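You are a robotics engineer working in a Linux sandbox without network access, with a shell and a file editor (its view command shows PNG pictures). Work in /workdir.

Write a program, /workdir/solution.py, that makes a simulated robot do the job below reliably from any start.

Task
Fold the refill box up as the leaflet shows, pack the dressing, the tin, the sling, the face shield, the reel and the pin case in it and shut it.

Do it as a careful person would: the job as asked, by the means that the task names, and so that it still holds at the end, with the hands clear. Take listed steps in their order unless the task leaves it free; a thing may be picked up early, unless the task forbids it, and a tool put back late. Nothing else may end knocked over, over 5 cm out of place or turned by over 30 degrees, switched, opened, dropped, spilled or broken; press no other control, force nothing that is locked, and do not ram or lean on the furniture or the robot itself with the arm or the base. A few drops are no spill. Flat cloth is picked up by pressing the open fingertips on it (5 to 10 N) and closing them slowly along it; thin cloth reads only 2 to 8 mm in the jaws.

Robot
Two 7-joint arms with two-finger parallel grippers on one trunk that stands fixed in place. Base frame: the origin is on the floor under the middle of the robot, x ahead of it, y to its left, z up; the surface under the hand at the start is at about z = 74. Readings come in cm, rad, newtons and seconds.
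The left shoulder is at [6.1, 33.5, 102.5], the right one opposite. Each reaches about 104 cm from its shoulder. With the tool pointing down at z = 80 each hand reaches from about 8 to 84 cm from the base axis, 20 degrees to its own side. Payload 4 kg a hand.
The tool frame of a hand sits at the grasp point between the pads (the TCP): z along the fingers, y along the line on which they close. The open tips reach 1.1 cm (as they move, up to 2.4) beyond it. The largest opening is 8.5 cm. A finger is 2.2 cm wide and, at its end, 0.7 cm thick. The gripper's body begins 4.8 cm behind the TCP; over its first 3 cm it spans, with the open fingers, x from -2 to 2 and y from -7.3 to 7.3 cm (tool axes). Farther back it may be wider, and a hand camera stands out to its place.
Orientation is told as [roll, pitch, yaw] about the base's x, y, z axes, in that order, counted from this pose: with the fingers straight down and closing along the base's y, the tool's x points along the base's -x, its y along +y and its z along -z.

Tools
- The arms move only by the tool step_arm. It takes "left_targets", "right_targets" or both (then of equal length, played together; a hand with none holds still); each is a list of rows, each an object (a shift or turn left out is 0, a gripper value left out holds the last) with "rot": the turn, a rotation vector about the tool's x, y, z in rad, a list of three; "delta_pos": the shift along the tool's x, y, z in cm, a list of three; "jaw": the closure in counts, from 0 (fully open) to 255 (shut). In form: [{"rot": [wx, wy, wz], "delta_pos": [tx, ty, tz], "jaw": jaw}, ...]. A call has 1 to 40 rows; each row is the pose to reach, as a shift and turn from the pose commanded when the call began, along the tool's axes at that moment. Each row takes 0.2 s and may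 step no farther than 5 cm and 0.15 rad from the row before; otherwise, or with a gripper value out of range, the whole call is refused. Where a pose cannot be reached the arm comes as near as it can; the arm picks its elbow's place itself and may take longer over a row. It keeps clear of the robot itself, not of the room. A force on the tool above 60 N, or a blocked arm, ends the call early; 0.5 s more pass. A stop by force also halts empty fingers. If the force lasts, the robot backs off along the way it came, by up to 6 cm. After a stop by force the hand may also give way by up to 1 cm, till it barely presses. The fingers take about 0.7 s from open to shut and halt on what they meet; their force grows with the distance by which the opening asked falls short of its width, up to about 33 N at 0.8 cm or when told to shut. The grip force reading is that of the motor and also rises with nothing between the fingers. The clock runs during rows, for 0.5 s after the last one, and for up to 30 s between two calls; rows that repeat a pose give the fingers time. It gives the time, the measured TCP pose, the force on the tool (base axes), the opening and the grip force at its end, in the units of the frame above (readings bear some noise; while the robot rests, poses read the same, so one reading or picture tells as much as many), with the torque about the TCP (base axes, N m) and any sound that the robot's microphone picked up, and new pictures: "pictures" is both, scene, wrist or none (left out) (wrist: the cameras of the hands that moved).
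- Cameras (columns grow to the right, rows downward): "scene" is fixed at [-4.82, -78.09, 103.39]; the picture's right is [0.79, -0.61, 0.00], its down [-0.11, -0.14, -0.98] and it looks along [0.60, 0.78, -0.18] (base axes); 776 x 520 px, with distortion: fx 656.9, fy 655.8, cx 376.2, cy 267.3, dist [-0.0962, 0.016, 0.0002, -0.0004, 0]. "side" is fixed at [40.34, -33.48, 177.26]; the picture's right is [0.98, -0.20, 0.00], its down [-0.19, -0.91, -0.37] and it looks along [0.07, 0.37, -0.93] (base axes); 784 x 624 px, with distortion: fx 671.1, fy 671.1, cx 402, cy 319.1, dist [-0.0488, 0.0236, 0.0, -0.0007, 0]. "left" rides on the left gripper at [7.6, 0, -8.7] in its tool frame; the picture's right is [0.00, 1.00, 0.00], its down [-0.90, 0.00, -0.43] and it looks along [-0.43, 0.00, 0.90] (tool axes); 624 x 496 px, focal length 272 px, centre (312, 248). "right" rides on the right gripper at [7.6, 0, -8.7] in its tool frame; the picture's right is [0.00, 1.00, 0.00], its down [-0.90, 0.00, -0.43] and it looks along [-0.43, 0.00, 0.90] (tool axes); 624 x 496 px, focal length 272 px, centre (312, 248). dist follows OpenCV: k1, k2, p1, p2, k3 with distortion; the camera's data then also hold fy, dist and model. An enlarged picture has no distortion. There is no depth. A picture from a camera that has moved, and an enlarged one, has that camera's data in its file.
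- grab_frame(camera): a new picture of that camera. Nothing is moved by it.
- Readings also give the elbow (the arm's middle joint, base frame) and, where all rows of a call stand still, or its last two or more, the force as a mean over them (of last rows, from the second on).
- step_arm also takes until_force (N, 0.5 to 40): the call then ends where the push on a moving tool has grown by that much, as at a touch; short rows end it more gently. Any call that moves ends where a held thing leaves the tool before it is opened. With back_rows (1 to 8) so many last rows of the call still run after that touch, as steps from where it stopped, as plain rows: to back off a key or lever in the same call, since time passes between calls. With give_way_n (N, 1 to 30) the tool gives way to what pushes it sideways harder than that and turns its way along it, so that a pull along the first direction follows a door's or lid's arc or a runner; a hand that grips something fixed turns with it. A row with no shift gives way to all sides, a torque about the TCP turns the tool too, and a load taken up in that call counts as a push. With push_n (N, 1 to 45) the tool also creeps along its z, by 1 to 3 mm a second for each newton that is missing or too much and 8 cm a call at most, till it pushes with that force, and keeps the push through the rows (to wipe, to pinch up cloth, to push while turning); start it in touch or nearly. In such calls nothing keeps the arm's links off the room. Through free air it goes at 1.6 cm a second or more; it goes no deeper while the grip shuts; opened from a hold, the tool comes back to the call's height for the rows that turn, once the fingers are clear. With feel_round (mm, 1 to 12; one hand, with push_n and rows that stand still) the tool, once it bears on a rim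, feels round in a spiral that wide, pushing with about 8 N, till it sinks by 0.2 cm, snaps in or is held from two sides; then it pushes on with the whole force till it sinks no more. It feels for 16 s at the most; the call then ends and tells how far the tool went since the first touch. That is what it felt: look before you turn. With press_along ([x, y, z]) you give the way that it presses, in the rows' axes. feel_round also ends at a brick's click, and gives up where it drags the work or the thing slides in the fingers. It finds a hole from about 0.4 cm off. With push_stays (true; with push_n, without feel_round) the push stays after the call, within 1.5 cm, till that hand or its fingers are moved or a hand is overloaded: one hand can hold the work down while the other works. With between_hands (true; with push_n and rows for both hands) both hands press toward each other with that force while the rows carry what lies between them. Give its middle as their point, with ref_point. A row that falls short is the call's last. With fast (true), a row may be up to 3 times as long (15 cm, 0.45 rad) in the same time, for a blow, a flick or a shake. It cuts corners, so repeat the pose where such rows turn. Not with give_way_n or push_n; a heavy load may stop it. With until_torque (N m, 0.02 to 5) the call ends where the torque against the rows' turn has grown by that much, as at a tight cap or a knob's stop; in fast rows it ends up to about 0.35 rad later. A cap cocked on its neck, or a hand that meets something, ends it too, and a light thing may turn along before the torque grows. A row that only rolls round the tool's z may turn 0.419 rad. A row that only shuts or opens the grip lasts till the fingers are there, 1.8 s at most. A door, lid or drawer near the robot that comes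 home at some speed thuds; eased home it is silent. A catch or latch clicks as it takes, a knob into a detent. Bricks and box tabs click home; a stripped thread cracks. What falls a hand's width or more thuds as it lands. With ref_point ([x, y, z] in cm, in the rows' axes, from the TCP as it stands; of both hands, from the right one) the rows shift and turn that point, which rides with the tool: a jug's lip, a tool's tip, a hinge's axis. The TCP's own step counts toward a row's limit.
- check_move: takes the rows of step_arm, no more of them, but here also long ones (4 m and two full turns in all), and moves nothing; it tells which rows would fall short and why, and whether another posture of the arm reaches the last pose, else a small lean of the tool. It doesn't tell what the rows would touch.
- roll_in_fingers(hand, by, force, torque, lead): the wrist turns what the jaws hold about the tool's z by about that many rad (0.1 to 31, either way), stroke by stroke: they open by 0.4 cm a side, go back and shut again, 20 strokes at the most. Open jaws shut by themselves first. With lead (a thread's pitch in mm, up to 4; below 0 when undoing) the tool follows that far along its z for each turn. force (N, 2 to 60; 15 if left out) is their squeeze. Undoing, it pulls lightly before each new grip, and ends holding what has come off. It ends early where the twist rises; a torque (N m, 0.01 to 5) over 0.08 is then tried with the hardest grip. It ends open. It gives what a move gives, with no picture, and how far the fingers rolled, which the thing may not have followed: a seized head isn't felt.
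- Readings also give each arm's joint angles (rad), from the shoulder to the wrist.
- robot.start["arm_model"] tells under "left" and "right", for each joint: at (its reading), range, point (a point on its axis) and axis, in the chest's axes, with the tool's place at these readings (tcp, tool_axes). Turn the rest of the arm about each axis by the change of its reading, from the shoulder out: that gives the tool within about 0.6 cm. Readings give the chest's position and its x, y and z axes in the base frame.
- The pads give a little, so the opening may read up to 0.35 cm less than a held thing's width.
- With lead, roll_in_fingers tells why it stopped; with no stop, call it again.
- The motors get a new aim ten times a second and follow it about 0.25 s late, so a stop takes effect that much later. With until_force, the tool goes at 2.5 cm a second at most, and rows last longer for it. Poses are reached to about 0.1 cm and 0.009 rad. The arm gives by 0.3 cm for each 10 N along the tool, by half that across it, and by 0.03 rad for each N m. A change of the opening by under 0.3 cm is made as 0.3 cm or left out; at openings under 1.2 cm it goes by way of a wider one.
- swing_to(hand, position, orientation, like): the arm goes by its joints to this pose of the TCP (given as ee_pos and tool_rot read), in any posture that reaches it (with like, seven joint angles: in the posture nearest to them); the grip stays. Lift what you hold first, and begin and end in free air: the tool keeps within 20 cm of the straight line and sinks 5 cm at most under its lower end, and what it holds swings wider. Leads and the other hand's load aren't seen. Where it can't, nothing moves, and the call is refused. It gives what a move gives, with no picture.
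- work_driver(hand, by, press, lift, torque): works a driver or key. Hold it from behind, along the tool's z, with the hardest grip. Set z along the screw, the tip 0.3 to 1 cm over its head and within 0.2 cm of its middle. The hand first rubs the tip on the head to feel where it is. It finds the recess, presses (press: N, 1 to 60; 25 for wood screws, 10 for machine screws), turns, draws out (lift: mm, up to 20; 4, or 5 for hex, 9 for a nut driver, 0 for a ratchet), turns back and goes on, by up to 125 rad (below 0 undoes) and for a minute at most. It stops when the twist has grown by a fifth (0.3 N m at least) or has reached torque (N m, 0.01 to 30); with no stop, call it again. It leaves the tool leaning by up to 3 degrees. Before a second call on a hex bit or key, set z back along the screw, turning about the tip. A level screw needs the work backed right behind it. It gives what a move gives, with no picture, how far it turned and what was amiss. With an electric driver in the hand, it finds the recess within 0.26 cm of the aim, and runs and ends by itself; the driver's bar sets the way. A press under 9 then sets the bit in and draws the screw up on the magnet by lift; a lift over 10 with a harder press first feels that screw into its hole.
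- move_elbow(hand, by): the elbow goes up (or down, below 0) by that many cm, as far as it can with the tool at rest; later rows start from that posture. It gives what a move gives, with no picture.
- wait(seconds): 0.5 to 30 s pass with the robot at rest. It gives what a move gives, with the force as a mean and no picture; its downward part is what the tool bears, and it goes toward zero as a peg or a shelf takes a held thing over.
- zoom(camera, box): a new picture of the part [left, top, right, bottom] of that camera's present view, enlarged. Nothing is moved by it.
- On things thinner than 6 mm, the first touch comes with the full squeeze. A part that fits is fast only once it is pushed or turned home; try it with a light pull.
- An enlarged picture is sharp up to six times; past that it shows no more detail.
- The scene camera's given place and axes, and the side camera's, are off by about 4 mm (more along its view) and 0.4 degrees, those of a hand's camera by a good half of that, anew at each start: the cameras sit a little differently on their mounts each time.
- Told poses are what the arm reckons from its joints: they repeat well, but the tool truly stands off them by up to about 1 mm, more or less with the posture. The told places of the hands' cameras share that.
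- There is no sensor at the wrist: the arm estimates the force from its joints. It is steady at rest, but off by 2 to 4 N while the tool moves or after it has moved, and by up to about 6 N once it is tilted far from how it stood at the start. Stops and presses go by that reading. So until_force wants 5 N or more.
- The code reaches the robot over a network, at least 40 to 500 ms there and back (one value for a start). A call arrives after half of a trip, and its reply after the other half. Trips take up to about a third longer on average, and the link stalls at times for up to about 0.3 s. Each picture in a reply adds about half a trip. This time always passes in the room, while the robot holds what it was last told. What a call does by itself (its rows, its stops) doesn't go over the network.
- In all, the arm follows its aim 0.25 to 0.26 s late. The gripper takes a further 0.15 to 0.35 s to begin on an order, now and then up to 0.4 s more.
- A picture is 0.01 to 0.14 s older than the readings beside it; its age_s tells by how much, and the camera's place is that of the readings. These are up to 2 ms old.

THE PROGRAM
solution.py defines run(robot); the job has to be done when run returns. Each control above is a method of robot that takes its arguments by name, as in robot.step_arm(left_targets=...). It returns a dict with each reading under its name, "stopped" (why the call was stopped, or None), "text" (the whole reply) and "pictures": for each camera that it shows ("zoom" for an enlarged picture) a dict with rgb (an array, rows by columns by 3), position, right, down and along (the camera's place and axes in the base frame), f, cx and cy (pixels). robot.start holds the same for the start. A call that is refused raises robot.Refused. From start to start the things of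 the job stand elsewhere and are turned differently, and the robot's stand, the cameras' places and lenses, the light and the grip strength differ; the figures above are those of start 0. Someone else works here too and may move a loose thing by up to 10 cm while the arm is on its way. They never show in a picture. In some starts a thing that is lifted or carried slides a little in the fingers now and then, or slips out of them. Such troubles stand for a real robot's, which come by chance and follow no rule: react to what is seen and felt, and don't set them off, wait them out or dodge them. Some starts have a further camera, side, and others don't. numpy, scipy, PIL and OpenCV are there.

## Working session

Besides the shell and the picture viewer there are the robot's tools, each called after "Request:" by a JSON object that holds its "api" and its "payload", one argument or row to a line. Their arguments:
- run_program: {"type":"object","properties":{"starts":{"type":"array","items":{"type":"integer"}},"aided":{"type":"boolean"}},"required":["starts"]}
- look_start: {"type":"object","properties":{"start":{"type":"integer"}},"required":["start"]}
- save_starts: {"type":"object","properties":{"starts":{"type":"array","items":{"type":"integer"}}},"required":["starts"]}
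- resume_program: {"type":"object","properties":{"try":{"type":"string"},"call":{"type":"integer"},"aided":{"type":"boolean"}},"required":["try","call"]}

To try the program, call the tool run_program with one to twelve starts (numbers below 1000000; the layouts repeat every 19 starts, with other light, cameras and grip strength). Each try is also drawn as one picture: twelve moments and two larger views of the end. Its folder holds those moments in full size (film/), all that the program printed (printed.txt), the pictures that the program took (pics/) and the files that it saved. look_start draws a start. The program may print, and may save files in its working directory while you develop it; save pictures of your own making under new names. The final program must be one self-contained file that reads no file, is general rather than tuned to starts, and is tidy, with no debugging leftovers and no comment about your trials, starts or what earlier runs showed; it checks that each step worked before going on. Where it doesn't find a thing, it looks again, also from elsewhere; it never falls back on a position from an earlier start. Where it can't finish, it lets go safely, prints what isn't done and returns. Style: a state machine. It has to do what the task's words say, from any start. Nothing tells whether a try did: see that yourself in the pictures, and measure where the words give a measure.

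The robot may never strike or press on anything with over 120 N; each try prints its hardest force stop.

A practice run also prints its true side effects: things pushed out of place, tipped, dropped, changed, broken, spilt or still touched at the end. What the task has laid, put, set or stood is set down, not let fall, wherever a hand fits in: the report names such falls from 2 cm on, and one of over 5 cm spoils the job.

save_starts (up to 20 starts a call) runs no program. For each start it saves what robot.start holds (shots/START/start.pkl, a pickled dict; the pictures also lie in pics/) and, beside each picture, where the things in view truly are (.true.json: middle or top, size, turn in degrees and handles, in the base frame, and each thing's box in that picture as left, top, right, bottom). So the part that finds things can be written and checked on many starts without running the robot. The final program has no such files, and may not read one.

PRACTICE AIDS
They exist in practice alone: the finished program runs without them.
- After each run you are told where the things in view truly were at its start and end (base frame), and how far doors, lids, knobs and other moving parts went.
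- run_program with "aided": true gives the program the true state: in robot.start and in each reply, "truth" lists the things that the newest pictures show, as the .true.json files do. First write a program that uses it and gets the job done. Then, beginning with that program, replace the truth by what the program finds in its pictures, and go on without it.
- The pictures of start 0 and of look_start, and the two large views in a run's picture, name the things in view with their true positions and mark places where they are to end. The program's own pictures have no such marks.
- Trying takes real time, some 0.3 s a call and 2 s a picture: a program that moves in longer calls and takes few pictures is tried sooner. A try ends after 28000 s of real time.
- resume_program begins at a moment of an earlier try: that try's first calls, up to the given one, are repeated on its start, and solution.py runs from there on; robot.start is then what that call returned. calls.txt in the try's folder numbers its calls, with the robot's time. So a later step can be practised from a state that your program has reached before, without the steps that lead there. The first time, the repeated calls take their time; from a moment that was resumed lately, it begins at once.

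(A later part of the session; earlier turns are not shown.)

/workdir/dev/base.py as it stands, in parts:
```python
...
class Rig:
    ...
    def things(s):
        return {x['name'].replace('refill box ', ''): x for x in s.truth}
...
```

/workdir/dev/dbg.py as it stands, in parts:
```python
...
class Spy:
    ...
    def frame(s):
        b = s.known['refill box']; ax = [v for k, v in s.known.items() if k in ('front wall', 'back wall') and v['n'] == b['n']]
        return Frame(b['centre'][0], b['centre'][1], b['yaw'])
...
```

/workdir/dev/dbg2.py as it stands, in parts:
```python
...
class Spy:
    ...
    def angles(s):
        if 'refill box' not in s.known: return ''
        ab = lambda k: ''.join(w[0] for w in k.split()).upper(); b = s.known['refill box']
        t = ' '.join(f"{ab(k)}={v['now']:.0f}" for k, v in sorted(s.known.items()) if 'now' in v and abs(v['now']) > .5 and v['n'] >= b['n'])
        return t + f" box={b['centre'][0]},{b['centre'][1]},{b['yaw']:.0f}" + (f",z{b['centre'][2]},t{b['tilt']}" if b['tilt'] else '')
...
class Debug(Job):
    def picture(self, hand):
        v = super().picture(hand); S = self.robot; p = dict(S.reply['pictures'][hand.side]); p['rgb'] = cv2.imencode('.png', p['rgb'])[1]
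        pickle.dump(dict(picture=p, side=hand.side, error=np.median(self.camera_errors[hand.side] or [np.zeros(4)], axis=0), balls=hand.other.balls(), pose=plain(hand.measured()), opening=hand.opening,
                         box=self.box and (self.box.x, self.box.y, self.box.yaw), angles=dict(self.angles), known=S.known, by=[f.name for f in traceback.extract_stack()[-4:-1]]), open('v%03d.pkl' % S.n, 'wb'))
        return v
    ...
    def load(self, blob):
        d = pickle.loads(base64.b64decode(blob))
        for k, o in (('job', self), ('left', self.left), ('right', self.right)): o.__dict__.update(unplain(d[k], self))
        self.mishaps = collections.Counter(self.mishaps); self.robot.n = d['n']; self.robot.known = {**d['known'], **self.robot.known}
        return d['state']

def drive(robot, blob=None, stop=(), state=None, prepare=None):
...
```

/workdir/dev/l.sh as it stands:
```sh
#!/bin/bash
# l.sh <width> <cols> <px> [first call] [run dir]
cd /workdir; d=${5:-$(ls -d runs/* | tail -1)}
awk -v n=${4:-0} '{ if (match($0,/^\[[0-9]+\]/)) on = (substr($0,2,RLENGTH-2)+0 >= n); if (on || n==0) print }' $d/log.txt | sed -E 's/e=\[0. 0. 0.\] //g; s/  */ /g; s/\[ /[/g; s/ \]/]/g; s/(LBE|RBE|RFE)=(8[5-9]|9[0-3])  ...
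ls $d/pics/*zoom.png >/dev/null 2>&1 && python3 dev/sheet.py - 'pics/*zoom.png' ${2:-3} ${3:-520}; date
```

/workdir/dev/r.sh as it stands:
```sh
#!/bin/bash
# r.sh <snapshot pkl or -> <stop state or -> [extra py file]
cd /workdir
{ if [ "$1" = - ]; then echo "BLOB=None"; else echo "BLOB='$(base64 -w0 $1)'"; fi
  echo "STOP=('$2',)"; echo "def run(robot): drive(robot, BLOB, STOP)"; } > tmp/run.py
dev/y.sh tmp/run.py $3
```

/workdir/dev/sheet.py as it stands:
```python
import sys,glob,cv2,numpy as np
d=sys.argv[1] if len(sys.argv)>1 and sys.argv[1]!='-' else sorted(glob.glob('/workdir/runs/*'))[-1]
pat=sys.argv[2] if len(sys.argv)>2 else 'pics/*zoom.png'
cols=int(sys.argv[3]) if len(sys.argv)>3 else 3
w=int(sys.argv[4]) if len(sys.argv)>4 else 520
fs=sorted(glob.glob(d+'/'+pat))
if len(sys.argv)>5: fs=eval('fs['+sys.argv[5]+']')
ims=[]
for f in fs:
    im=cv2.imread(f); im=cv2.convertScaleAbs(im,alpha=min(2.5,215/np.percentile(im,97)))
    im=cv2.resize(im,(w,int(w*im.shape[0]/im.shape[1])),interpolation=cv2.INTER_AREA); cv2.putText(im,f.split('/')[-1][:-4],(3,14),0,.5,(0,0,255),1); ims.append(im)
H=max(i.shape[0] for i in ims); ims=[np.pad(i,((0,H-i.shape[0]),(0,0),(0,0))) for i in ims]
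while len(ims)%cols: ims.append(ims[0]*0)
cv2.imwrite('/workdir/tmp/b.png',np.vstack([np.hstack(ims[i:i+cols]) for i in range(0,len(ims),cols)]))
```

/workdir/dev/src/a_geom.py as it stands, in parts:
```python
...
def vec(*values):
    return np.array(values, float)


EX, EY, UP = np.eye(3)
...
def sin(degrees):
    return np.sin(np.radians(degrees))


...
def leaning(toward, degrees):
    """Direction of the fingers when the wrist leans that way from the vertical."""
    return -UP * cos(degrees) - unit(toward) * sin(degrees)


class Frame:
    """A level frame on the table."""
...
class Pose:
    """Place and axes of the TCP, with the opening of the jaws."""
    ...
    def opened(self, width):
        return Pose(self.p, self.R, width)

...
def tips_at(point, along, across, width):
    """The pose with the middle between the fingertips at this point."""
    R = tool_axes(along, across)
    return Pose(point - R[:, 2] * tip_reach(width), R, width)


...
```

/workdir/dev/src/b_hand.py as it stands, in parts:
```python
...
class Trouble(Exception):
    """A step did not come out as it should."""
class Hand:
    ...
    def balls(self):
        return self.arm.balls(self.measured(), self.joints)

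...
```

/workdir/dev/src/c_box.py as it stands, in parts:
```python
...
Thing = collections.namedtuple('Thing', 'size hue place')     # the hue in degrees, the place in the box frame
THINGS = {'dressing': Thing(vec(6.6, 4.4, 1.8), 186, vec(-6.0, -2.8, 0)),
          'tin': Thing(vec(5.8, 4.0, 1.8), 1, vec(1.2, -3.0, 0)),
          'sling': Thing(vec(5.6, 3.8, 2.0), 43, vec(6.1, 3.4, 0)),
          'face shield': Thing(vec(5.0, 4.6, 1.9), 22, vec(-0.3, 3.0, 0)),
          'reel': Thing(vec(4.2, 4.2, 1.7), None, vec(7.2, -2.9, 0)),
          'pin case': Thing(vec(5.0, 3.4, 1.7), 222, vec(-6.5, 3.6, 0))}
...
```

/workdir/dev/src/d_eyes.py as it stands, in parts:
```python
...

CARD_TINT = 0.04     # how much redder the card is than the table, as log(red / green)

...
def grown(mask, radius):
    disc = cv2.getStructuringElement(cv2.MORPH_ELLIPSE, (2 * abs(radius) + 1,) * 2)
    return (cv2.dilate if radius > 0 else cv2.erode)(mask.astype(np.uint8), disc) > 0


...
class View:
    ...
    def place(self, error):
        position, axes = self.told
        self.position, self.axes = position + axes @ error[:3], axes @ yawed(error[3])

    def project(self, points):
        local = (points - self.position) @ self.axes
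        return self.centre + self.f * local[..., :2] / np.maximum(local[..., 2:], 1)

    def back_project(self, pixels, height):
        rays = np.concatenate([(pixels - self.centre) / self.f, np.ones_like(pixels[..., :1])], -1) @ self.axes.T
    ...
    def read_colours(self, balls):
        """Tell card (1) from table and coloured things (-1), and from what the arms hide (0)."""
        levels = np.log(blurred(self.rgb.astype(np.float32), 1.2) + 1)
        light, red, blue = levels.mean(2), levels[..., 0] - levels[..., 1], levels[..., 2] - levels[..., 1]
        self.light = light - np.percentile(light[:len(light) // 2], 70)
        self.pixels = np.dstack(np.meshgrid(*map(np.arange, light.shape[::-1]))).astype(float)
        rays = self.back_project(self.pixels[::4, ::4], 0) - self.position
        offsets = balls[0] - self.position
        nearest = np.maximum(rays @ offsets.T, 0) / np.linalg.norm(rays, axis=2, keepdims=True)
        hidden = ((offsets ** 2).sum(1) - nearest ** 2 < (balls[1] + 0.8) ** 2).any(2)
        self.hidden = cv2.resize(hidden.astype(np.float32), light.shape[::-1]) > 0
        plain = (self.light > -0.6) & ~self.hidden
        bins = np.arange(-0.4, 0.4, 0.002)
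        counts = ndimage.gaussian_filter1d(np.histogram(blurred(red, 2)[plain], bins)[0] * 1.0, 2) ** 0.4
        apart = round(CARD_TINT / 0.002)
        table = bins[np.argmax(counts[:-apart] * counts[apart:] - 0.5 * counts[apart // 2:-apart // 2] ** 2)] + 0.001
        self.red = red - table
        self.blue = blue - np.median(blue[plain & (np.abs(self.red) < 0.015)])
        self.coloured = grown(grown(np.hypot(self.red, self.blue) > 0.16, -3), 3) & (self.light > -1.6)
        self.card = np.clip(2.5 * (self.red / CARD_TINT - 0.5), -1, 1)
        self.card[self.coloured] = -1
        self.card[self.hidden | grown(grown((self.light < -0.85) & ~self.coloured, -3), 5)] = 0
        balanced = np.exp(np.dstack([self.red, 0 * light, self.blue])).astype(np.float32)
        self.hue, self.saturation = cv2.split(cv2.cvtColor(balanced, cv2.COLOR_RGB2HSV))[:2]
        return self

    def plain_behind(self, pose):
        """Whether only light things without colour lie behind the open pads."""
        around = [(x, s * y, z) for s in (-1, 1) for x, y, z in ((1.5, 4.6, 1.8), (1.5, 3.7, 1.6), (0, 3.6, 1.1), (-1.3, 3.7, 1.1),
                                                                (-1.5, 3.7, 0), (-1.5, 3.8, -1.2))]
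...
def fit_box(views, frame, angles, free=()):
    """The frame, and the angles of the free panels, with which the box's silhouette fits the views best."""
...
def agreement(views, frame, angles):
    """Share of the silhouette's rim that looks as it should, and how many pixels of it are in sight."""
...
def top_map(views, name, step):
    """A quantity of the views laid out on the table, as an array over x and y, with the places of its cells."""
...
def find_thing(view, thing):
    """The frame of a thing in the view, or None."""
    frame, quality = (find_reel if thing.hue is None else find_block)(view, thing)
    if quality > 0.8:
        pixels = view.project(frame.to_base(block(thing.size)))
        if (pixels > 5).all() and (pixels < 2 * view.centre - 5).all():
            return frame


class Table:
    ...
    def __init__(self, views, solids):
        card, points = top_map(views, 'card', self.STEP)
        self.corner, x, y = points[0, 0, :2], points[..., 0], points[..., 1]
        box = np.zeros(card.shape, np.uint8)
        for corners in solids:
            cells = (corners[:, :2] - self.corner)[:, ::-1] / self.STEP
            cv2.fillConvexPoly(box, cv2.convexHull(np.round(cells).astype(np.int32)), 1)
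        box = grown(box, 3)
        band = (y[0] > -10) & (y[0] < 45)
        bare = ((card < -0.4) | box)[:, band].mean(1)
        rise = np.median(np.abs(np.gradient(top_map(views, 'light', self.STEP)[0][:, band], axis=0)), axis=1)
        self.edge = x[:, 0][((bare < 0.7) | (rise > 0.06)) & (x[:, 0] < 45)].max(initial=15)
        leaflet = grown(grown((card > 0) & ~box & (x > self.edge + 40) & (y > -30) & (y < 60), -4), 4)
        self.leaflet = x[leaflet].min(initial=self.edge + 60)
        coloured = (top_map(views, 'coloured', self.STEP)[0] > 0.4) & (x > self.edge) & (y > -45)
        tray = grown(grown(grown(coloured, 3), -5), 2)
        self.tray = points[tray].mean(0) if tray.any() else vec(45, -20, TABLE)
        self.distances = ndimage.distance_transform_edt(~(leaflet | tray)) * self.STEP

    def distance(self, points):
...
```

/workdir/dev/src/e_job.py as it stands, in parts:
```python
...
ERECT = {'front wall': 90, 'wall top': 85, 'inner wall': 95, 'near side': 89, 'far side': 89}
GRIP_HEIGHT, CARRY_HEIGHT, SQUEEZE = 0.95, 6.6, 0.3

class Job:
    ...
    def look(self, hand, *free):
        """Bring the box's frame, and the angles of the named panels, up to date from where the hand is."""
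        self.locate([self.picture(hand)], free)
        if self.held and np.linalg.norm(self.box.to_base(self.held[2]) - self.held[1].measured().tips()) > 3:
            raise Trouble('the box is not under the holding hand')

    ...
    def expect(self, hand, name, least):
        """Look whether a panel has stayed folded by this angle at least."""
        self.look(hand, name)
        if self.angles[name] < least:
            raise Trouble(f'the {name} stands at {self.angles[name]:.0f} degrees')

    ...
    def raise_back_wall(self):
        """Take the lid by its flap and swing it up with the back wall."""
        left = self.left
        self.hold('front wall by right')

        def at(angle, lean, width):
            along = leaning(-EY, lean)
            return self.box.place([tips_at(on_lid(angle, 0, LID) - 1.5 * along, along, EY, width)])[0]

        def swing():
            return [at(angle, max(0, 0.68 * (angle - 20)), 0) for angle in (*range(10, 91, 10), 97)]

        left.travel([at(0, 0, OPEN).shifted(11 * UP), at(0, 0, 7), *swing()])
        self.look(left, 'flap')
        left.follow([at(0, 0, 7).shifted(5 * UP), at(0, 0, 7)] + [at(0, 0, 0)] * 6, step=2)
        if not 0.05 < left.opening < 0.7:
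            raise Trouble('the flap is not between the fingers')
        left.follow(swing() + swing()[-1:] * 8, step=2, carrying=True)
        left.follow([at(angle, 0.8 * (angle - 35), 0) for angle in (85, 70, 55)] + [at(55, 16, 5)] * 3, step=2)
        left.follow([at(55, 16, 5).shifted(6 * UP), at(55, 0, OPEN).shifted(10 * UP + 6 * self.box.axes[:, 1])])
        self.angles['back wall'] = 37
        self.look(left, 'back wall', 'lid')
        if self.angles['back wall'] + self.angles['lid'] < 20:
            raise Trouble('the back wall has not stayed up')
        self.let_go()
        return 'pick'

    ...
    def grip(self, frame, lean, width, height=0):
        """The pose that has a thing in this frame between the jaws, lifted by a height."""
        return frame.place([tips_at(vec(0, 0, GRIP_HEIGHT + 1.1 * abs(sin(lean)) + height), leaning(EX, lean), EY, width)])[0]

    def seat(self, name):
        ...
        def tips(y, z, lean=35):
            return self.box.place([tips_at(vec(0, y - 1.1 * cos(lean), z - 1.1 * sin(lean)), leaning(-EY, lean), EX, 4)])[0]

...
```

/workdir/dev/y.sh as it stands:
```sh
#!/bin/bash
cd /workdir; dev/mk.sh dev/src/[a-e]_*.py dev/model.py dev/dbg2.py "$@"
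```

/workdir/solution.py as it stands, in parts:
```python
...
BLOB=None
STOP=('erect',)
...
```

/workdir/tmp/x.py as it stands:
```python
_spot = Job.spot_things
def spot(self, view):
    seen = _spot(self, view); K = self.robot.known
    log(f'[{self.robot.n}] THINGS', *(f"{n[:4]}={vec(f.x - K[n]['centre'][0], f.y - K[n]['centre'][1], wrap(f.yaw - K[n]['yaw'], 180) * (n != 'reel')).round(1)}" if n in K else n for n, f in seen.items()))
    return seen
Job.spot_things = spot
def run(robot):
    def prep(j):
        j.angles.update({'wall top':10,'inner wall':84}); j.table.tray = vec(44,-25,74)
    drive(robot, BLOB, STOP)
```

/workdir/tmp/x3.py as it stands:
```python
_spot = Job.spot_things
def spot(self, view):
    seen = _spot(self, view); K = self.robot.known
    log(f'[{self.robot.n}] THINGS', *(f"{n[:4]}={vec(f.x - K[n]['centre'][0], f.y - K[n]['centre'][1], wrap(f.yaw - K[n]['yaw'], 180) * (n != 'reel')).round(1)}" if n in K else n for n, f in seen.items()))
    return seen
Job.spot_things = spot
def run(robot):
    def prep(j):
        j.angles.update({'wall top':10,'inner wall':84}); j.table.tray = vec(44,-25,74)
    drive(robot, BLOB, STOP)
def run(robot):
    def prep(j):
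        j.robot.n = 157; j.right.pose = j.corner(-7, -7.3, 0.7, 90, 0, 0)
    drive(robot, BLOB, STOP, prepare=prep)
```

```bash
cd /workdir && dev/l.sh 200 3 520 200 | sed -E 's/ (FW|IW|WT|RS|LS)=(8[89]|9[01])//g'
```

```text
[200] crease_wings/crease |l e=[0.07 -0.04 -0.05] F=[-1.3 -0.6 0.8] w=8.52 g=0 z=13.97 RLW=94 box=47.3,12.3,1
[201] LOOK [47.5 12.28 1.] err [0.2 -0.02 0.] 1.00 818 far wing=90(94)
[202] travel/travel |l e=[0.08 -0.02 -0.03] F=[0.5 0.4 0.9] w=8.52 g=0 z=11.97 RLW=94 box=47.3,12.3,1
[203] LOOK [47.33 12.3 0.75] err [0.03 0. -0.25] 1.00 931
[204] raise_panel/lift |l e=[0.03 0.01 -0.03] F=[0.6 0.4 1.3] w=8.52 g=0 z=1.17 RLW=94 box=47.3,12.3,1
[205] feel/shift |l F=[0.8 0. 2.2] w=8.52 g=0 z=0.01 RLW=94 box=47.3,12.3,1
[206] raise_panel/lift |l e=[-0.93 -0.05 0.03] F=[-11.1 1.6 5.6] w=8.56 g=0 z=0.01 RLW=94 box=47.4,12.3,1
[207] raise_panel/lift |l e=[-1.14 -0.05 -0.01] F=[-13.8 2.9 7.8] w=8.56 g=0 z=0.00 RLW=94 box=47.4,12.3,1
[208] raise_panel/lift |l e=[-0.93 -0.01 -0.16] F=[-12.3 3.3 4.8] w=8.56 g=0 z=2.41 LLW=36 RLW=94 box=47.6,12.3,0
[209] crease/raise_panel |l e=[-0.04 -0.05 -0.03] F=[-1.1 0.6 2.4] w=8.52 g=0 z=0.09 LLW=13 RLW=94 box=47.6,12.3,0
[210] crease/raise_panel |l e=[0.02 -0.06 0.17] F=[0.2 0.1 5.] w=5.04 g=0 z=0.66 LLW=172 RLW=94 box=47.6,12.3,0
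[211] crease_wings/crease |l e=[-0.11 -0.03 -0.] F=[0.5 0.8 2.] w=8.52 g=0 z=14.01 LLW=95 RLW=94 box=47.6,12.3,0
[212] LOOK [47.63 12.3 0.25] err [0.03 0. 0.25] 1.00 808 near wing=91(95)
[212] STATE crease_flap LLW=95 RLW=94 box=47.6,12.3,0
[213] travel/travel |l e=[0.03 -0.05 -0.02] F=[-1.2 1.2 0.9] w=8.52 g=0 z=11.99 LLW=95 RLW=94 box=47.6,12.3,0
[214] LOOK [47.85 12.35 0.5] err [0.25 0.05 0.5] 0.99 798
[215] raise_panel/lift |l e=[-0.09 -0.02 -0.01] F=[0.3 0.3 1.4] w=8.52 g=0 z=1.19 LLW=95 RLW=94 box=47.6,12.3,0
[216] feel/shift |l F=[1.3 -0.7 1.6] w=8.52 g=0 z=0.03 LLW=95 RLW=94 box=47.6,12.3,0
[217] raise_panel/lift |l e=[0.09 0.96 0.04] F=[-0.4 12. 2.7] w=8.56 g=1 z=0.01 LLW=95 RLW=94 box=47.6,12.3,0
[218] raise_panel/lift |l e=[0.12 0.85 0.12] F=[-1.1 11.1 3.4] w=8.56 g=2 z=2.68 LLW=95 LF=41 RLW=94 box=47.6,12.3,0
[219] crease_flap/raise_panel |l e=[0.05 0.08 -0.02] F=[-0.5 -0.5 1.3] w=8.52 g=0 z=0.12 LLW=95 LF=16 RLW=94 box=47.6,12.3,0
[220] crease_flap/raise_panel |l e=[0.06 0.28 0.07] F=[-1.1 3.6 1.9] w=8.52 g=1 z=3.14 LLW=95 LF=97 RLW=94 box=47.6,12.3,0
[221] drive/crease_flap |l e=[-0.03 0.12 -0.04] F=[1.3 0.4 0.1] w=8.52 g=0 z=14.00 LLW=95 LF=51 RLW=94 box=47.6,12.3,0
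[222] LOOK [47.8 12.25 0.31] err [0.2 -0.05 0.31] 0.99 697 flap=49(51)
[222] STATE raise_back_wall LLW=95 LF=51 RLW=94 box=47.6,12.3,0
 (223 step_arm) stopped in row 2 (right hand): the held thing left the tool; the commanded pose is now the measured one
[224] let_go/release |r e=[0. 0.01 0.] F=[-2. 1.5 -2.7] w=5.04 g=0 z=3.12 LLW=95 LF=51 RLW=94 box=47.7,12.5,0
[225] travel/travel |l e=[-0.04 -0.07 -0.01] F=[0.1 0.2 0.7] w=8.52 g=0 z=21.87 LLW=95 LF=51 RLW=94 box=47.7,12.5,0
[227] travel/travel |r e=[-0.01 -0.05 0.08] F=[-2.9 1.1 -1.2] w=8.52 g=0 z=11.08 LF=51 box=47.7,12.5,0
[228] LOOK [47.78 12.48 0.19] err [0.08 -0.02 0.19] 0.98 1034
[229] raise_back_wall/hold |r e=[-0.06 -0.06 0.01] F=[-2. 1.3 -1.9] w=4.04 g=0 z=6.51 LF=51 box=47.7,12.5,0
[230] feel/shift |r F=[-3.6 0.3 -1.] w=4.04 g=0 z=5.16 LF=51 box=47.7,12.6,0
[231] hold/bear |r F=[-2.9 0.4 15.] w=4.08 g=1 z=5.10 LF=51 box=47.7,12.6,0
[232] travel/travel |l e=[0.01 -0.03 -0.07] F=[-1.4 1.1 0.6] w=8.52 g=0 z=12.58 LLW=95 LF=51 RLW=94 box=47.7,12.6,0
[233] LOOK [47.83 12.45 0.06] err [0.13 -0.15 0.06] 0.97 776 flap=46(51)
[234] drive/raise_back_wall |l e=[0.02 0.11 0.17] F=[0.4 2.7 4.2] w=0.29 g=32 z=1.81 LLW=95 LF=90 RLW=94 box=47.7,12.6,0
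[235] drive/raise_back_wall |l e=[0.08 0.04 0.06] F=[2.2 -0.6 3.5] w=0.29 g=32 z=20.05 LLW=95 L=12 LF=43 RLW=94 box=47.7,12.5,1
[236] drive/raise_back_wall |l e=[-0.01 0.03 -0.03] F=[-1.5 -0.5 1.4] w=4.96 g=0 z=16.59 LLW=95 L=2 LF=51 RLW=94 box=47.7,12.5,1
[237] drive/raise_back_wall |l e=[-0.04 -0.02 0.03] F=[0.4 0. 2.7] w=8.52 g=0 z=27.39 BW=37 LF=51 box=47.7,12.5,1
[238] LOOK [47.75 12.7 0.5] err [0.05 0.2 -0.5] 0.95 907 back wall=15(37) lid=30(2)
[239] let_go/release |r e=[0.25 0.26 -0.06] F=[-1.2 0.4 -0.9] w=4.04 g=0 z=8.03 LFE=90 LF=51 box=47.7,12.5,1
[239] STATE pick LFE=90 LF=51 box=47.7,12.5,1
Traceback (most recent call last):
 File "solution.py", line 1484, in drive
 state = j.step(state) if hasattr(j, 'step') else getattr(j, state)()
 ~~~~~~~~~~~~~~~~~^^
 File "solution.py", line 1263, in pick
 self.search(name)
 ~~~~~~~~~~~^^^^^^
 File "solution.py", line 1220, in search
 for place in [self.things[name].origin] * (name in self.things) + places:
 ~~~~~~~~~~~^^^^^^
KeyError: 'dressing'

[239] EXC |l e=[-0.02 0. 0.03] F=[0.3 0.2 2.6] w=8.52 g=0 z=27.39 |r F=[-1.2 0.4 -0.9] w=4.04 g=0 z=8.03 LFE=90 LF=51 box=47.7,12.5,1
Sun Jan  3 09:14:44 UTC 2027
```

```bash
cd /workdir && python3 - <<'E'
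p='dev/src/e_job.py'; s=open(p).read()
s=s.replace("""        self.look(left, 'back wall', 'lid')
        if self.angles['back wall'] + self.angles['lid'] < 20:
            raise Trouble('the back wall has not stayed up')
""","""        self.expect(left, 'back wall', 20)
""")
s=s.replace("""        for place in [self.things[name].origin] * (name in self.things) + places:
""","""        for place in [self.things[name].origin] + places if name in self.things else places:
""")
open(p,'w').write(s)
E
cat > tmp/x2.py <<'E'
def run(robot):
    def prep(j): j.angles.update({'back wall': 37, 'lid': 0})
    drive(robot, BLOB, STOP, prepare=prep)
E
cat tmp/x.py tmp/x2.py > tmp/x3.py; dev/r.sh runs/062_start1/s239.pkl - tmp/x3.py
```

```text
(no output)
```

Request:
{"api": "resume_program", "payload": {
  "try": "062_start1",
  "call": 239,
  "aided": true
}}

```text
start 1: the program ran to its end; ended at 597 s after 49 calls; force stops 0; side effects: rf shield is still touched; picture: runs/063_start1/film.png
truly, at the start (base frame, cm): refill box middle [38.1, 17.8, 74.1], turned -86.0 degrees; dressing middle [53.8, -25.0, 75.3], turned -60.0 degrees; refill box inside top [38.3, 17.8, 74.3], turned -86.0 degrees; tin middle [49.4, -16.8, 75.3], turned -67.0 degrees; sling middle [46.2, -29.1, 75.4], turned -57.0 degrees; face shield middle [38.7, -33.2, 75.3], turned -65.0 degrees; reel middle [41.8, -20.8, 75.2], turned -64.0 degrees; pin case middle [34.2, -24.9, 75.2], turned -61.0 degrees; refill box right lid wing middle [58.9, 7.0, 74.1], turned to 0.0 degrees (shut 90.0, open 0.0); refill box right back ear middle [49.0, 5.4, 74.1], turned to 0.0 degrees (shut 90.0, open 0.0); refill box lid middle [57.8, 19.1, 74.1], turned to 0.0 degrees (shut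 90.0, open 0.0); refill box back wall middle [48.2, 18.5, 74.1], turned to -0.0 degrees (shut 90.0, open 0.0); refill box right side middle [38.9, 4.7, 74.1], turned to 0.0 degrees (shut 90.0, open 0.0); refill box lid flap middle [67.0, 19.6, 74.1], turned to 0.0 degrees (shut 90.0, open 0.0); refill tray middle [44.0, -25.0, 74.6], turned -62.0 degrees; refill box left lid wing middle [57.4, 31.1, 74.1], turned to 0.0 degrees (shut 90.0, open 0.0)
truly, at the end (base frame, cm): refill box middle [47.7, 12.0, 74.1], turned 1.0 degrees; dressing middle [41.8, 9.1, 75.2], turned 2.0 degrees; refill box inside top [47.6, 12.2, 74.3], turned 1.0 degrees; tin middle [48.8, 9.2, 75.2], turned 0.0 degrees; sling middle [53.3, 15.3, 75.3], turned 1.0 degrees; face shield middle [47.2, 14.9, 82.3], turned 1.0 degrees; reel middle [41.8, -20.8, 75.2], turned -64.0 degrees; pin case middle [34.2, -24.9, 75.2], turned -61.0 degrees; refill box back wall middle [47.5, 21.7, 75.6], turned to 36.2 degrees (shut 90.0, open 0.0); refill box wall top middle [47.7, 4.7, 79.1], turned to 88.5 degrees (shut 90.0, open 0.0); refill box left back ear middle [39.6, 19.3, 76.6], turned to 89.3 degrees (shut 90.0, open 0.0); refill box right back ear middle [55.5, 19.5, 76.6], turned to 89.4 degrees (shut 90.0, open 0.0); refill box inner wall middle [47.7, 5.1, 76.7], turned to 90.6 degrees (shut 90.0, open 0.0); refill box front wall middle [47.7, 4.4, 76.6], turned to 89.4 degrees (shut 90.0, open 0.0); refill box left side middle [37.0, 11.9, 76.6], turned to 89.1 degrees (shut 90.0, open 0.0); refill box right side middle [58.3, 12.2, 76.6], turned to 89.1 degrees (shut 90.0, open 0.0)
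truly, parts that move: refill box right lid wing turns from 90 (shut) to 0 (open) degrees: 0 at the start, 0 to 171.9 on the way, 94.4 at the end; refill box right back ear turns from 90 (shut) to 0 (open) degrees: 0 at the start, 0 to 89.4 on the way, 89.4 at the end; refill box lid turns from 90 (shut) to 0 (open) degrees: 0 at the start, 0 to 12.1 on the way, 1.4 at the end; refill box back wall turns from 90 (shut) to 0 (open) degrees: -0 at the start, -0.1 to 36.8 on the way, 36.2 at the end; refill box right side turns from 90 (shut) to 0 (open) degrees: 0 at the start, 0 to 89.1 on the way, 89.1 at the end; refill box lid flap turns from 90 (shut) to 0 (open) degrees: 0 at the start, 0 to 96.7 on the way, 50.7 at the end; refill box left lid wing turns from 90 (shut) to 0 (open) degrees: 0 at the start, 0 to 172 on the way, 94.8 at the end; refill box wall top turns from 90 (shut) to 0 (open) degrees: 88.9 at the start, 88.5 to 88.9 on the way, 88.5 at the end
```

```bash
cd /workdir && dev/l.sh 200 3 520 200 | sed -E 's/ (FW|IW|WT|RS|LS|LFE)=(8[89]|9[01])//g; s/ (LLW|RLW)=9[3-5]//g'
```

```text
[239] STATE pick BW=37 L=2 LF=51 box=47.7,12.5,1
[240] travel/travel |r e=[0.03 -0.02 0.01] F=[1.5 0.6 -0.9] w=8.52 g=0 z=19.89 BW=37 L=2 LF=51 box=47.7,12.5,1
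[241] THINGS dres=[0.5 -0. 1.6] tin=[0.3 0.1 -0.3] slin=[0.3 -0. 0.5] face=[0.1 -0. 0.6] reel=[-0. 0. 0.] pin =[0.1 0. 0.3]
[242] travel/travel |r e=[0.01 -0.01 -0.02] F=[1.3 -1.4 -0.4] w=8.52 g=0 z=11.91 BW=37 L=2 LF=51 box=47.7,12.5,1
[243] THINGS dres=[0.1 -0.1 1.5] tin=[0.1 0. 0.5] slin=[0. -0.2 -0.3] face=[-0. -0.1 0.3] reel=[0.1 -0.1 0.]
[244] drive/pick |r e=[-0.07 -0.01 -0.03] F=[0.4 -0.4 0.] w=6.12 g=0 z=3.10 BW=37 L=2 LF=51 box=47.7,12.5,1
[245] feel/shift |r e=[-0.12 -0.06 0.01] F=[0.3 -0.7 -0.8] w=6.12 g=0 z=0.93 BW=37 L=2 LF=51 box=47.7,12.5,1
[246] drive/pick |r e=[-0.11 -0.06 0.05] F=[0.3 -0.7 -0.7] w=4.44 g=17 z=0.66 BW=37 L=2 LF=51 box=47.7,12.5,1
[247] pick/shift |r e=[-0.08 -0.08 0.04] F=[0.4 -0.2 -2.2] w=4.44 g=17 z=7.26 BW=37 L=2 LF=51 box=47.7,12.5,1
[247] STATE put BW=37 L=2 LF=51 box=47.7,12.5,1
[248] travel/travel |r e=[-0.07 -0.05 0.] F=[0.3 0.8 -1.1] w=4.44 g=17 z=7.59 BW=37 LF=51 box=47.7,12.5,1
[249] LOOK [47.83 12.35 0.38] err [0.13 -0.15 -0.62] 0.96 516
[250] drive/put |r e=[-0.06 -0.06 0.02] F=[0.7 -0.2 1.] w=4.44 g=17 z=2.01 BW=37 LF=51 box=47.7,12.5,1
[251] feel/shift |r F=[1.1 -0.3 -0.2] w=4.44 g=17 z=1.15 BW=37 LF=51 box=47.6,12.5,1
[252] drive/put |r e=[-0.01 -0.02 -0.01] F=[0.8 0.7 0.2] w=5.12 g=0 z=1.25 BW=36 LF=51 box=47.6,12.3,1
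[253] drive/put |r e=[0. -0.05 -0.01] F=[0.2 -0.4 -0.8] w=8.52 g=0 z=14.24 BW=36 LF=51 box=47.6,12.3,1
[254] LOOK [47.8 12.1 0.81] err [0.2 -0.2 -0.19] 0.99 743
[254] THINGS dres=[0.1 0. -1.]
[254] STATE pick BW=36 LF=51 box=47.6,12.3,1
[255] travel/travel |r e=[0.02 0.11 -0.11] F=[0.2 0.7 -1.7] w=8.52 g=0 z=11.83 L=2 LF=51 box=47.6,12.3,1
[256] THINGS tin=[0.1 -0.1 -0.6] slin=[0.7 -0.3 -19.3] face=[-0.6 -0. -38.4] reel=[-0. -0. 0.] pin =[0.1 -0.2 0.4]
[257] drive/pick |r e=[-0.13 0.1 -0.01] F=[-0.5 -1. -0.8] w=5.71 g=0 z=3.14 L=2 LF=51 box=47.6,12.3,1
[258] feel/shift |r e=[-0.08 0.08 -0.06] F=[-0.3 0.3 -1.3] w=5.71 g=0 z=0.88 L=2 LF=51 box=47.6,12.3,1
[259] drive/pick |r e=[-0.08 0.06 -0.05] F=[-0.2 0.3 -1.1] w=4.00 g=17 z=0.61 L=2 LF=51 box=47.6,12.3,1
[260] pick/shift |r e=[-0.08 0.1 -0.02] F=[-0.6 -0.1 -1.9] w=4.00 g=17 z=7.24 L=2 LF=51 box=47.6,12.3,1
[260] STATE put L=2 LF=51 box=47.6,12.3,1
[261] travel/travel |r e=[-0.14 0.08 -0.09] F=[1.2 2. -1.] w=4.00 g=18 z=7.48 LF=51 box=47.6,12.3,1
[262] LOOK [47.73 12.15 1.06] err [0.12 -0.15 0.06] 0.99 471
[263] drive/put |r e=[-0.08 0.09 -0.13] F=[1.2 0.3 -0.5] w=4.00 g=17 z=1.84 BW=36 box=47.6,12.3,1
[264] feel/shift |r F=[-0.5 0.6 -0.4] w=4.00 g=17 z=1.01 BW=36 box=47.6,12.2,1
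[265] drive/put |r e=[0.01 -0.02 0.01] F=[-0.3 0.2 -0.9] w=4.72 g=0 z=1.12 BW=36 box=47.6,12.0,1
[266] drive/put |r e=[0. -0.09 0.02] F=[0.3 0.4 -1.7] w=8.52 g=0 z=14.18 LF=51 box=47.6,12.0,1
[267] LOOK [47.77 11.88 0.56] err [0.17 -0.12 -0.44] 0.95 920
[267] THINGS dres=[0.1 0. -0.6] tin=[0.2 -0. 2.1]
[267] STATE pick LF=51 box=47.6,12.0,1
[268] travel/travel |r e=[0.02 -0.05 0.07] F=[-0.2 0.4 0.8] w=8.52 g=0 z=12.03 BW=36 L=1 LF=51 box=47.6,12.0,1
[269] THINGS slin=[0.1 -0.1 0.1] face=[-0. -0.2 0.2] reel=[0. -0.2 0.] pin =[0.1 -0.1 0.6]
[270] drive/pick |r e=[-0.01 0.02 0.02] F=[-1.2 2. -0.2] w=5.52 g=0 z=3.17 BW=36 L=1 LF=51 box=47.6,12.0,1
[271] feel/shift |r e=[-0.11 -0.05 0.01] F=[0.3 0.6 -1.9] w=5.52 g=0 z=0.95 BW=36 L=1 LF=51 box=47.6,12.0,1
[272] drive/pick |r e=[-0.09 -0.07 0.03] F=[0.2 0.4 -1.8] w=3.79 g=18 z=0.70 BW=36 L=1 LF=51 box=47.6,12.0,1
[273] pick/shift |r e=[-0.01 -0.01 0.08] F=[0.7 -0.7 -1.7] w=3.79 g=18 z=7.35 BW=36 L=1 LF=51 box=47.6,12.0,1
[273] STATE put BW=36 L=1 LF=51 box=47.6,12.0,1
[274] travel/travel |r e=[0.04 -0.16 -0.07] F=[-0.6 -0.4 -1.3] w=3.79 g=18 z=7.50 BW=36 LF=51 box=47.6,12.0,1
[275] LOOK [47.48 11.88 0.94] err [-0.12 -0.12 -0.06] 1.00 581
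[276] drive/put |r e=[-0.09 0.01 -0.03] F=[0. 0.7 -1.] w=3.79 g=18 z=1.96 BW=36 box=47.6,12.0,1
[277] feel/shift |r F=[0.2 0.8 -1.2] w=3.79 g=18 z=0.60 BW=36 LF=51 box=47.7,12.0,1
[278] drive/put |r F=[0.5 0.7 -1.6] w=4.51 g=0 z=0.69 BW=36 LF=51 box=47.7,12.0,1
[279] drive/put |r e=[0.02 0.06 -0.01] F=[-1.3 -0.7 0.1] w=8.52 g=0 z=13.75 BW=36 L=1 LF=51 box=47.7,12.0,1
[280] LOOK [47.57 11.93 1.19] err [-0.13 -0.07 0.19] 0.99 709
[280] THINGS slin=[0.1 0.1 -0.3]
[280] STATE pick BW=36 L=1 LF=51 box=47.7,12.0,1
[281] travel/travel |r e=[-0.02 0.03 0.03] F=[-0.1 2.3 -2.9] w=8.52 g=0 z=11.97 BW=36 L=1 LF=51 box=47.7,12.0,1
[282] THINGS face=[-0. -0. -0.]
[283] drive/pick |r e=[0. 0.02 -0.01] F=[1.2 -0.3 -2.5] w=6.31 g=0 z=3.13 BW=36 L=1 LF=51 box=47.7,12.0,1
[284] feel/shift |r e=[-0.03 0.01 -0.04] F=[0. -0.1 -0.5] w=6.31 g=0 z=0.90 BW=36 L=1 LF=51 box=47.7,12.0,1
[285] drive/pick |r e=[-0.03 0.02 -0.02] F=[0.1 -0.2 -0.3] w=4.60 g=18 z=0.59 BW=36 L=1 LF=51 box=47.7,12.0,1
[286] pick/shift |r e=[0.03 0.01 -0.02] F=[-0.9 0.6 -0.5] w=4.60 g=18 z=7.19 BW=36 L=1 LF=51 box=47.7,12.0,1
[286] STATE put BW=36 L=1 LF=51 box=47.7,12.0,1
[287] travel/travel |r e=[0.02 0. -0.06] F=[-1. 1.5 -2.2] w=4.60 g=18 z=7.53 BW=36 box=47.7,12.0,1
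 weak fit 0.85 956 [48.1 11.9 0.94]
 weak fit 0.84 980 [48.08 11.93 1.38]
 weak fit 0.84 980 [48.08 11.93 1.38]
Traceback (most recent call last):
 File "solution.py", line 838, in look
 self.locate([self.picture(hand)], free)
 ~~~~~~~~~~~^^^^^^^^^^^^^^^^^^^^^^^^^^^^
 File "solution.py", line 1460, in locate
 super().locate(views, free); S = self.robot; t = S.known.get('refill box'); b = self.box
 ~~~~~~~~~~~~~~^^^^^^^^^^^^^
 File "solution.py", line 851, in locate
 raise Trouble('the box is not to be seen as it should be')
<run_path>.Trouble: the box is not to be seen as it should be

[288] EXC |l e=[-0.01 0.04 0.] F=[0. 0.9 1.6] w=8.52 g=0 z=27.37 |r e=[0.02 0. -0.06] F=[-1. 1.5 -2.2] w=4.60 g=18 z=7.53 BW=36 box=47.7,12.0,1
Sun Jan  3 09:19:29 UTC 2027
```

```bash
cd /workdir; cat dev/v.py; python3 dev/v.py runs/063_start1/v288.pkl runs/063_start1/v256.pkl 2>&1 | tail -5
```

```text
exec(open('/workdir/dev/lib.py').read())
ims=[]
for f in sys.argv[1:]:
    v,d=load(f); b=Frame(*d['box']) if d['box'] else None
    a=overlay(v,[b.to_base(c) for c in folded(d['angles'])] if b else []); cv2.putText(a,f[5:],(3,14),0,.6,(0,0,255),1); ims.append(a)
sheet(ims,1 if len(ims)<3 else 2,1100 if len(ims)<3 else 800)
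```

View /workdir/tmp/a.png

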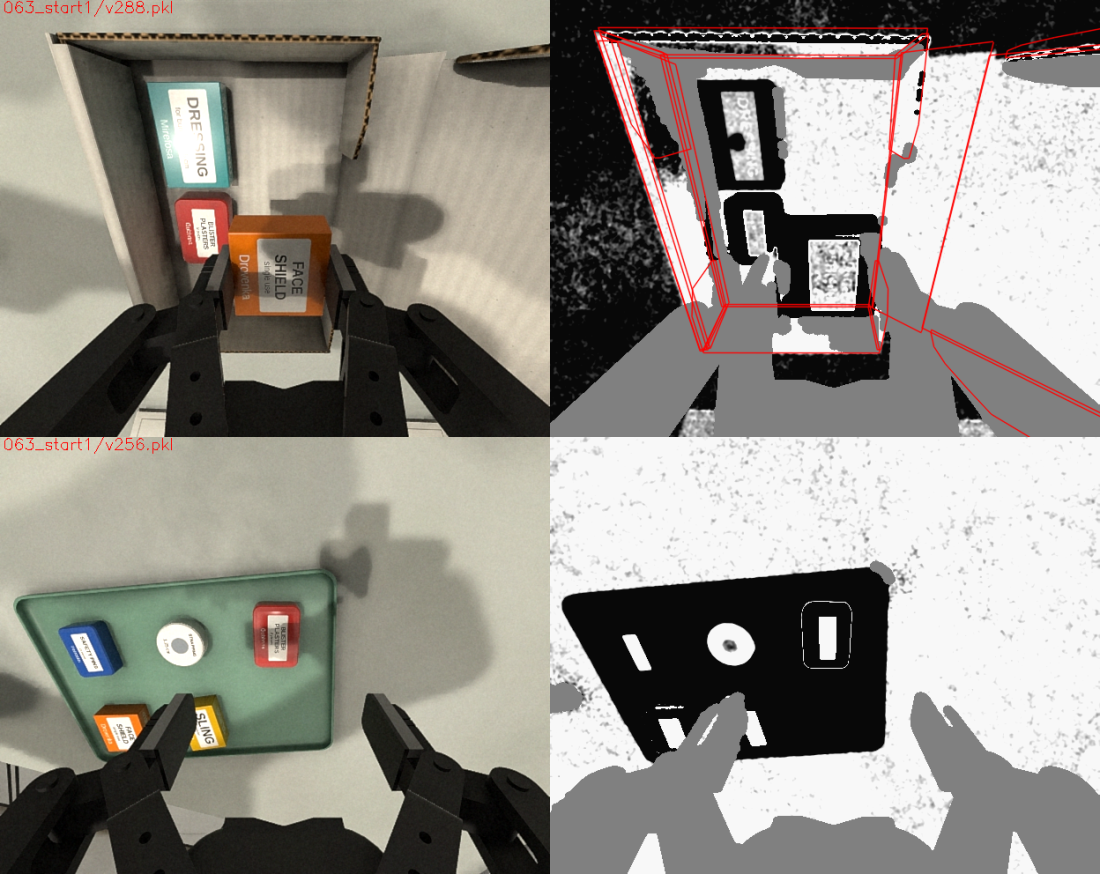

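```bash
cd /workdir && python3 - <<'E'
p='dev/src/d_eyes.py'; s=open(p).read()
old=s[s.index("        self.coloured = grown("):s.index("        return self\n\n    def plain_behind")]
new='''        balanced = np.exp(np.dstack([self.red, 0 * light, self.blue])).astype(np.float32)
        self.hue, self.saturation = cv2.split(cv2.cvtColor(balanced, cv2.COLOR_RGB2HSV))[:2]
        self.coloured = grown(grown(np.hypot(self.red, self.blue) > 0.16, -3), 3) & (self.light > -1.6)
        self.card = np.clip(2.5 * (self.red / CARD_TINT - 0.5), -1, 1)
        self.card[self.coloured & (np.abs(self.hue - 30) > 20)] = -1            # the card's cut edges are brown
        self.card[self.hidden | grown(grown((self.light < -0.85) & ~self.coloured, -3), 5)] = 0
'''
s=s.replace(old,new)
s=s.replace("""        leaflet = grown(grown((card > 0) & ~box & (x > self.edge + 40) & (y > -30) & (y < 60), -4), 4)
        self.leaflet = x[leaflet].min(initial=self.edge + 60)
        coloured = (top_map(views, 'coloured', self.STEP)[0] > 0.4) & (x > self.edge) & (y > -45)
        tray = grown(grown(grown(coloured, 3), -5), 2)
""","""        coloured = (top_map(views, 'coloured', self.STEP)[0] > 0.4) & (x > self.edge) & (y > -45)
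        tray = grown(grown(grown(coloured, 3), -5), 2)
        leaflet = grown(grown((card > 0) & ~box & ~tray & (x > self.edge + 40) & (y > -30) & (y < 60), -4), 4)
        self.leaflet = x[leaflet].min(initial=self.edge + 60)
""")
s=s.replace("""        if (pixels > 5).all() and (pixels < 2 * view.centre - 5).all():
""","""        if (pixels > 5).all() and (pixels < 2 * view.centre - 5).all() and pixels[:, 1].max() < FINGERS_ROW:
""")
s=s.replace("""CARD_TINT = 0.04 ""","""FINGERS_ROW = 288    # the fingers reach up to this row of a hand camera's picture
CARD_TINT = 0.04 """)
open(p,'w').write(s)

p='dev/src/c_box.py'; s=open(p).read()
s=s.replace("vec(-6.0, -2.8, 0)","vec(-6.0, -2.5, 0)").replace("vec(1.2, -3.0, 0)","vec(1.2, -2.8, 0)").replace("vec(7.2, -2.9, 0)","vec(7.2, -2.6, 0)").replace("vec(-0.3, 3.0, 0)","vec(-0.3, 3.3, 0)")
open(p,'w').write(s)

p='dev/src/e_job.py'; s=open(p).read()
s=s.replace("GRIP_HEIGHT, CARRY_HEIGHT, SQUEEZE = 0.95, 6.6, 0.3","GRIP_HEIGHT, CARRY_HEIGHT, SQUEEZE = 3.35, 6.2, 0.3")
s=s.replace("""        return frame.place([tips_at(vec(0, 0, GRIP_HEIGHT + 1.1 * abs(sin(lean)) + height), leaning(EX, lean), EY, width)])[0]
""","""        pose = tips_at(vec(0, 0, GRIP_HEIGHT + 1.1 * abs(sin(lean)) + height), leaning(EX, lean), EY, 4)
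        return frame.place([pose.opened(width)])[0]
""")
s=s.replace("= 3.35, 6.2, 0.3","= 1.05, 6.2, 0.3")
open(p,'w').write(s)
p='dev/dbg2.py'; s=open(p).read()
s=s.replace("balls=hand.other.balls(),","balls=(lambda c, r: (np.vstack([c, hand.pose.tips()]), np.r_[r, 3.2]) if self.carried else (c, r))(*hand.other.balls()),")
open(p,'w').write(s)
E
cat > tmp/t.py <<'E'
exec(open('/workdir/dev/lib.py').read())
for f in sorted(glob.glob('runs/063_start1/v*.pkl')):
    v,d=load(f)
    if 'pick' in d['by'] or 'search' in d['by']: continue
    if d['opening']<8:
        p=d['pose'][1]; tips=Pose(p['p'],p['R'],p['width']).tips()
        v.read_colours((np.vstack([d['balls'][0],tips]),np.r_[d['balls'][1],3.2]))
    fr,a=fit_box([v],Frame(*d['box']),d['angles']); t=d['known']['refill box']
    print(f[-8:],vec(fr.x-t['centre'][0],fr.y-t['centre'][1],fr.yaw-t['yaw']),agreement([v],fr,a))
E
python3 tmp/t.py; dev/r.sh runs/063_start1/s280.pkl - tmp/x.py
```

```text
v249.pkl [ 0.13 -0.15 -0.62] (np.float64(0.9766309639727361), np.float64(513.5))
v254.pkl [ 0.2  -0.2  -0.19] (np.float64(0.9959632204530163), np.float64(743.1666666666666))
v262.pkl [ 0.05 -0.17 -0.19] (np.float64(0.9739894551845343), np.float64(474.1666666666667))
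v267.pkl [ 0.17 -0.12 -0.44] (np.float64(0.9905797101449275), np.float64(920.0))
v275.pkl [-0.12 -0.12 -0.06] (np.float64(0.9982920580700256), np.float64(585.5))
v280.pkl [-0.13 -0.07  0.19] (np.float64(0.9943648743836582), np.float64(709.8333333333334))
v288.pkl [ 0.07 -0.15 -0.56] (np.float64(0.9959703417150225), np.float64(1034.0))
```

Request:
{"api": "resume_program", "payload": {
  "try": "063_start1",
  "call": 280,
  "aided": true
}}

```text
start 1: the program ran to its end; ended at 755 s after 81 calls; force stops 0; side effects: none; picture: runs/064_start1/film.png
truly, at the start (base frame, cm): refill box middle [38.1, 17.8, 74.1], turned -86.0 degrees; dressing middle [53.8, -25.0, 75.3], turned -60.0 degrees; refill box inside top [38.3, 17.8, 74.3], turned -86.0 degrees; tin middle [49.4, -16.8, 75.3], turned -67.0 degrees; sling middle [46.2, -29.1, 75.4], turned -57.0 degrees; face shield middle [38.7, -33.2, 75.3], turned -65.0 degrees; reel middle [41.8, -20.8, 75.2], turned -64.0 degrees; pin case middle [34.2, -24.9, 75.2], turned -61.0 degrees; refill box right lid wing middle [58.9, 7.0, 74.1], turned to 0.0 degrees (shut 90.0, open 0.0); refill box right back ear middle [49.0, 5.4, 74.1], turned to 0.0 degrees (shut 90.0, open 0.0); refill box lid middle [57.8, 19.1, 74.1], turned to 0.0 degrees (shut 90.0, open 0.0); refill box back wall middle [48.2, 18.5, 74.1], turned to -0.0 degrees (shut 90.0, open 0.0); refill box right side middle [38.9, 4.7, 74.1], turned to 0.0 degrees (shut 90.0, open 0.0); refill box lid flap middle [67.0, 19.6, 74.1], turned to 0.0 degrees (shut 90.0, open 0.0); refill tray middle [44.0, -25.0, 74.6], turned -62.0 degrees; refill box left lid wing middle [57.4, 31.1, 74.1], turned to 0.0 degrees (shut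 90.0, open 0.0)
truly, at the end (base frame, cm): refill box middle [47.6, 11.9, 74.1], turned 1.0 degrees; dressing middle [41.7, 9.0, 75.2], turned 2.0 degrees; refill box inside top [47.6, 12.1, 74.3], turned 1.0 degrees; tin middle [48.8, 9.1, 75.2], turned 0.0 degrees; sling middle [53.3, 15.2, 75.3], turned 1.0 degrees; face shield middle [47.4, 15.0, 75.2], turned 0.0 degrees; reel middle [54.7, 9.4, 75.1], turned -63.0 degrees; pin case middle [41.1, 15.4, 75.1], turned 0.0 degrees; refill box left side middle [36.9, 11.8, 76.6], turned to 89.3 degrees (shut 90.0, open 0.0); refill box left lid wing middle [37.5, 12.2, 77.1], turned to 94.3 degrees (shut 90.0, open 0.0); refill box left back ear middle [39.6, 19.2, 76.6], turned to 89.5 degrees (shut 90.0, open 0.0); refill box wall top middle [47.7, 4.6, 79.1], turned to 88.1 degrees (shut 90.0, open 0.0); refill box lid middle [47.6, 12.6, 78.9], turned to 93.3 degrees (shut 90.0, open 0.0); refill box lid flap middle [47.7, 5.4, 76.8], turned to 86.3 degrees (shut 90.0, open 0.0); refill box inner wall middle [47.7, 5.0, 76.7], turned to 91.1 degrees (shut 90.0, open 0.0); refill box front wall middle [47.7, 4.2, 76.6], turned to 89.4 degrees (shut 90.0, open 0.0)
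truly, parts that move: refill box right lid wing turns from 90 (shut) to 0 (open) degrees: 0 at the start, 0 to 94.4 on the way, 93.9 at the end; refill box right back ear turns from 90 (shut) to 0 (open) degrees: 0 at the start, 0 to 90.1 on the way, 89.5 at the end; refill box lid turns from 90 (shut) to 0 (open) degrees: 0 at the start, 0 to 93.3 on the way, 93.3 at the end; refill box back wall turns from 90 (shut) to 0 (open) degrees: -0 at the start, -0 to 90.5 on the way, 87.5 at the end; refill box right side turns from 90 (shut) to 0 (open) degrees: 0 at the start, 0 to 89.3 on the way, 89.3 at the end; refill box lid flap turns from 90 (shut) to 0 (open) degrees: 0 at the start, 0 to 102.4 on the way, 86.3 at the end; refill box left lid wing turns from 90 (shut) to 0 (open) degrees: 0 at the start, 0 to 94.8 on the way, 94.3 at the end; refill box wall top turns from 90 (shut) to 0 (open) degrees: 88.6 at the start, 88.1 to 88.6 on the way, 88.1 at the end
```

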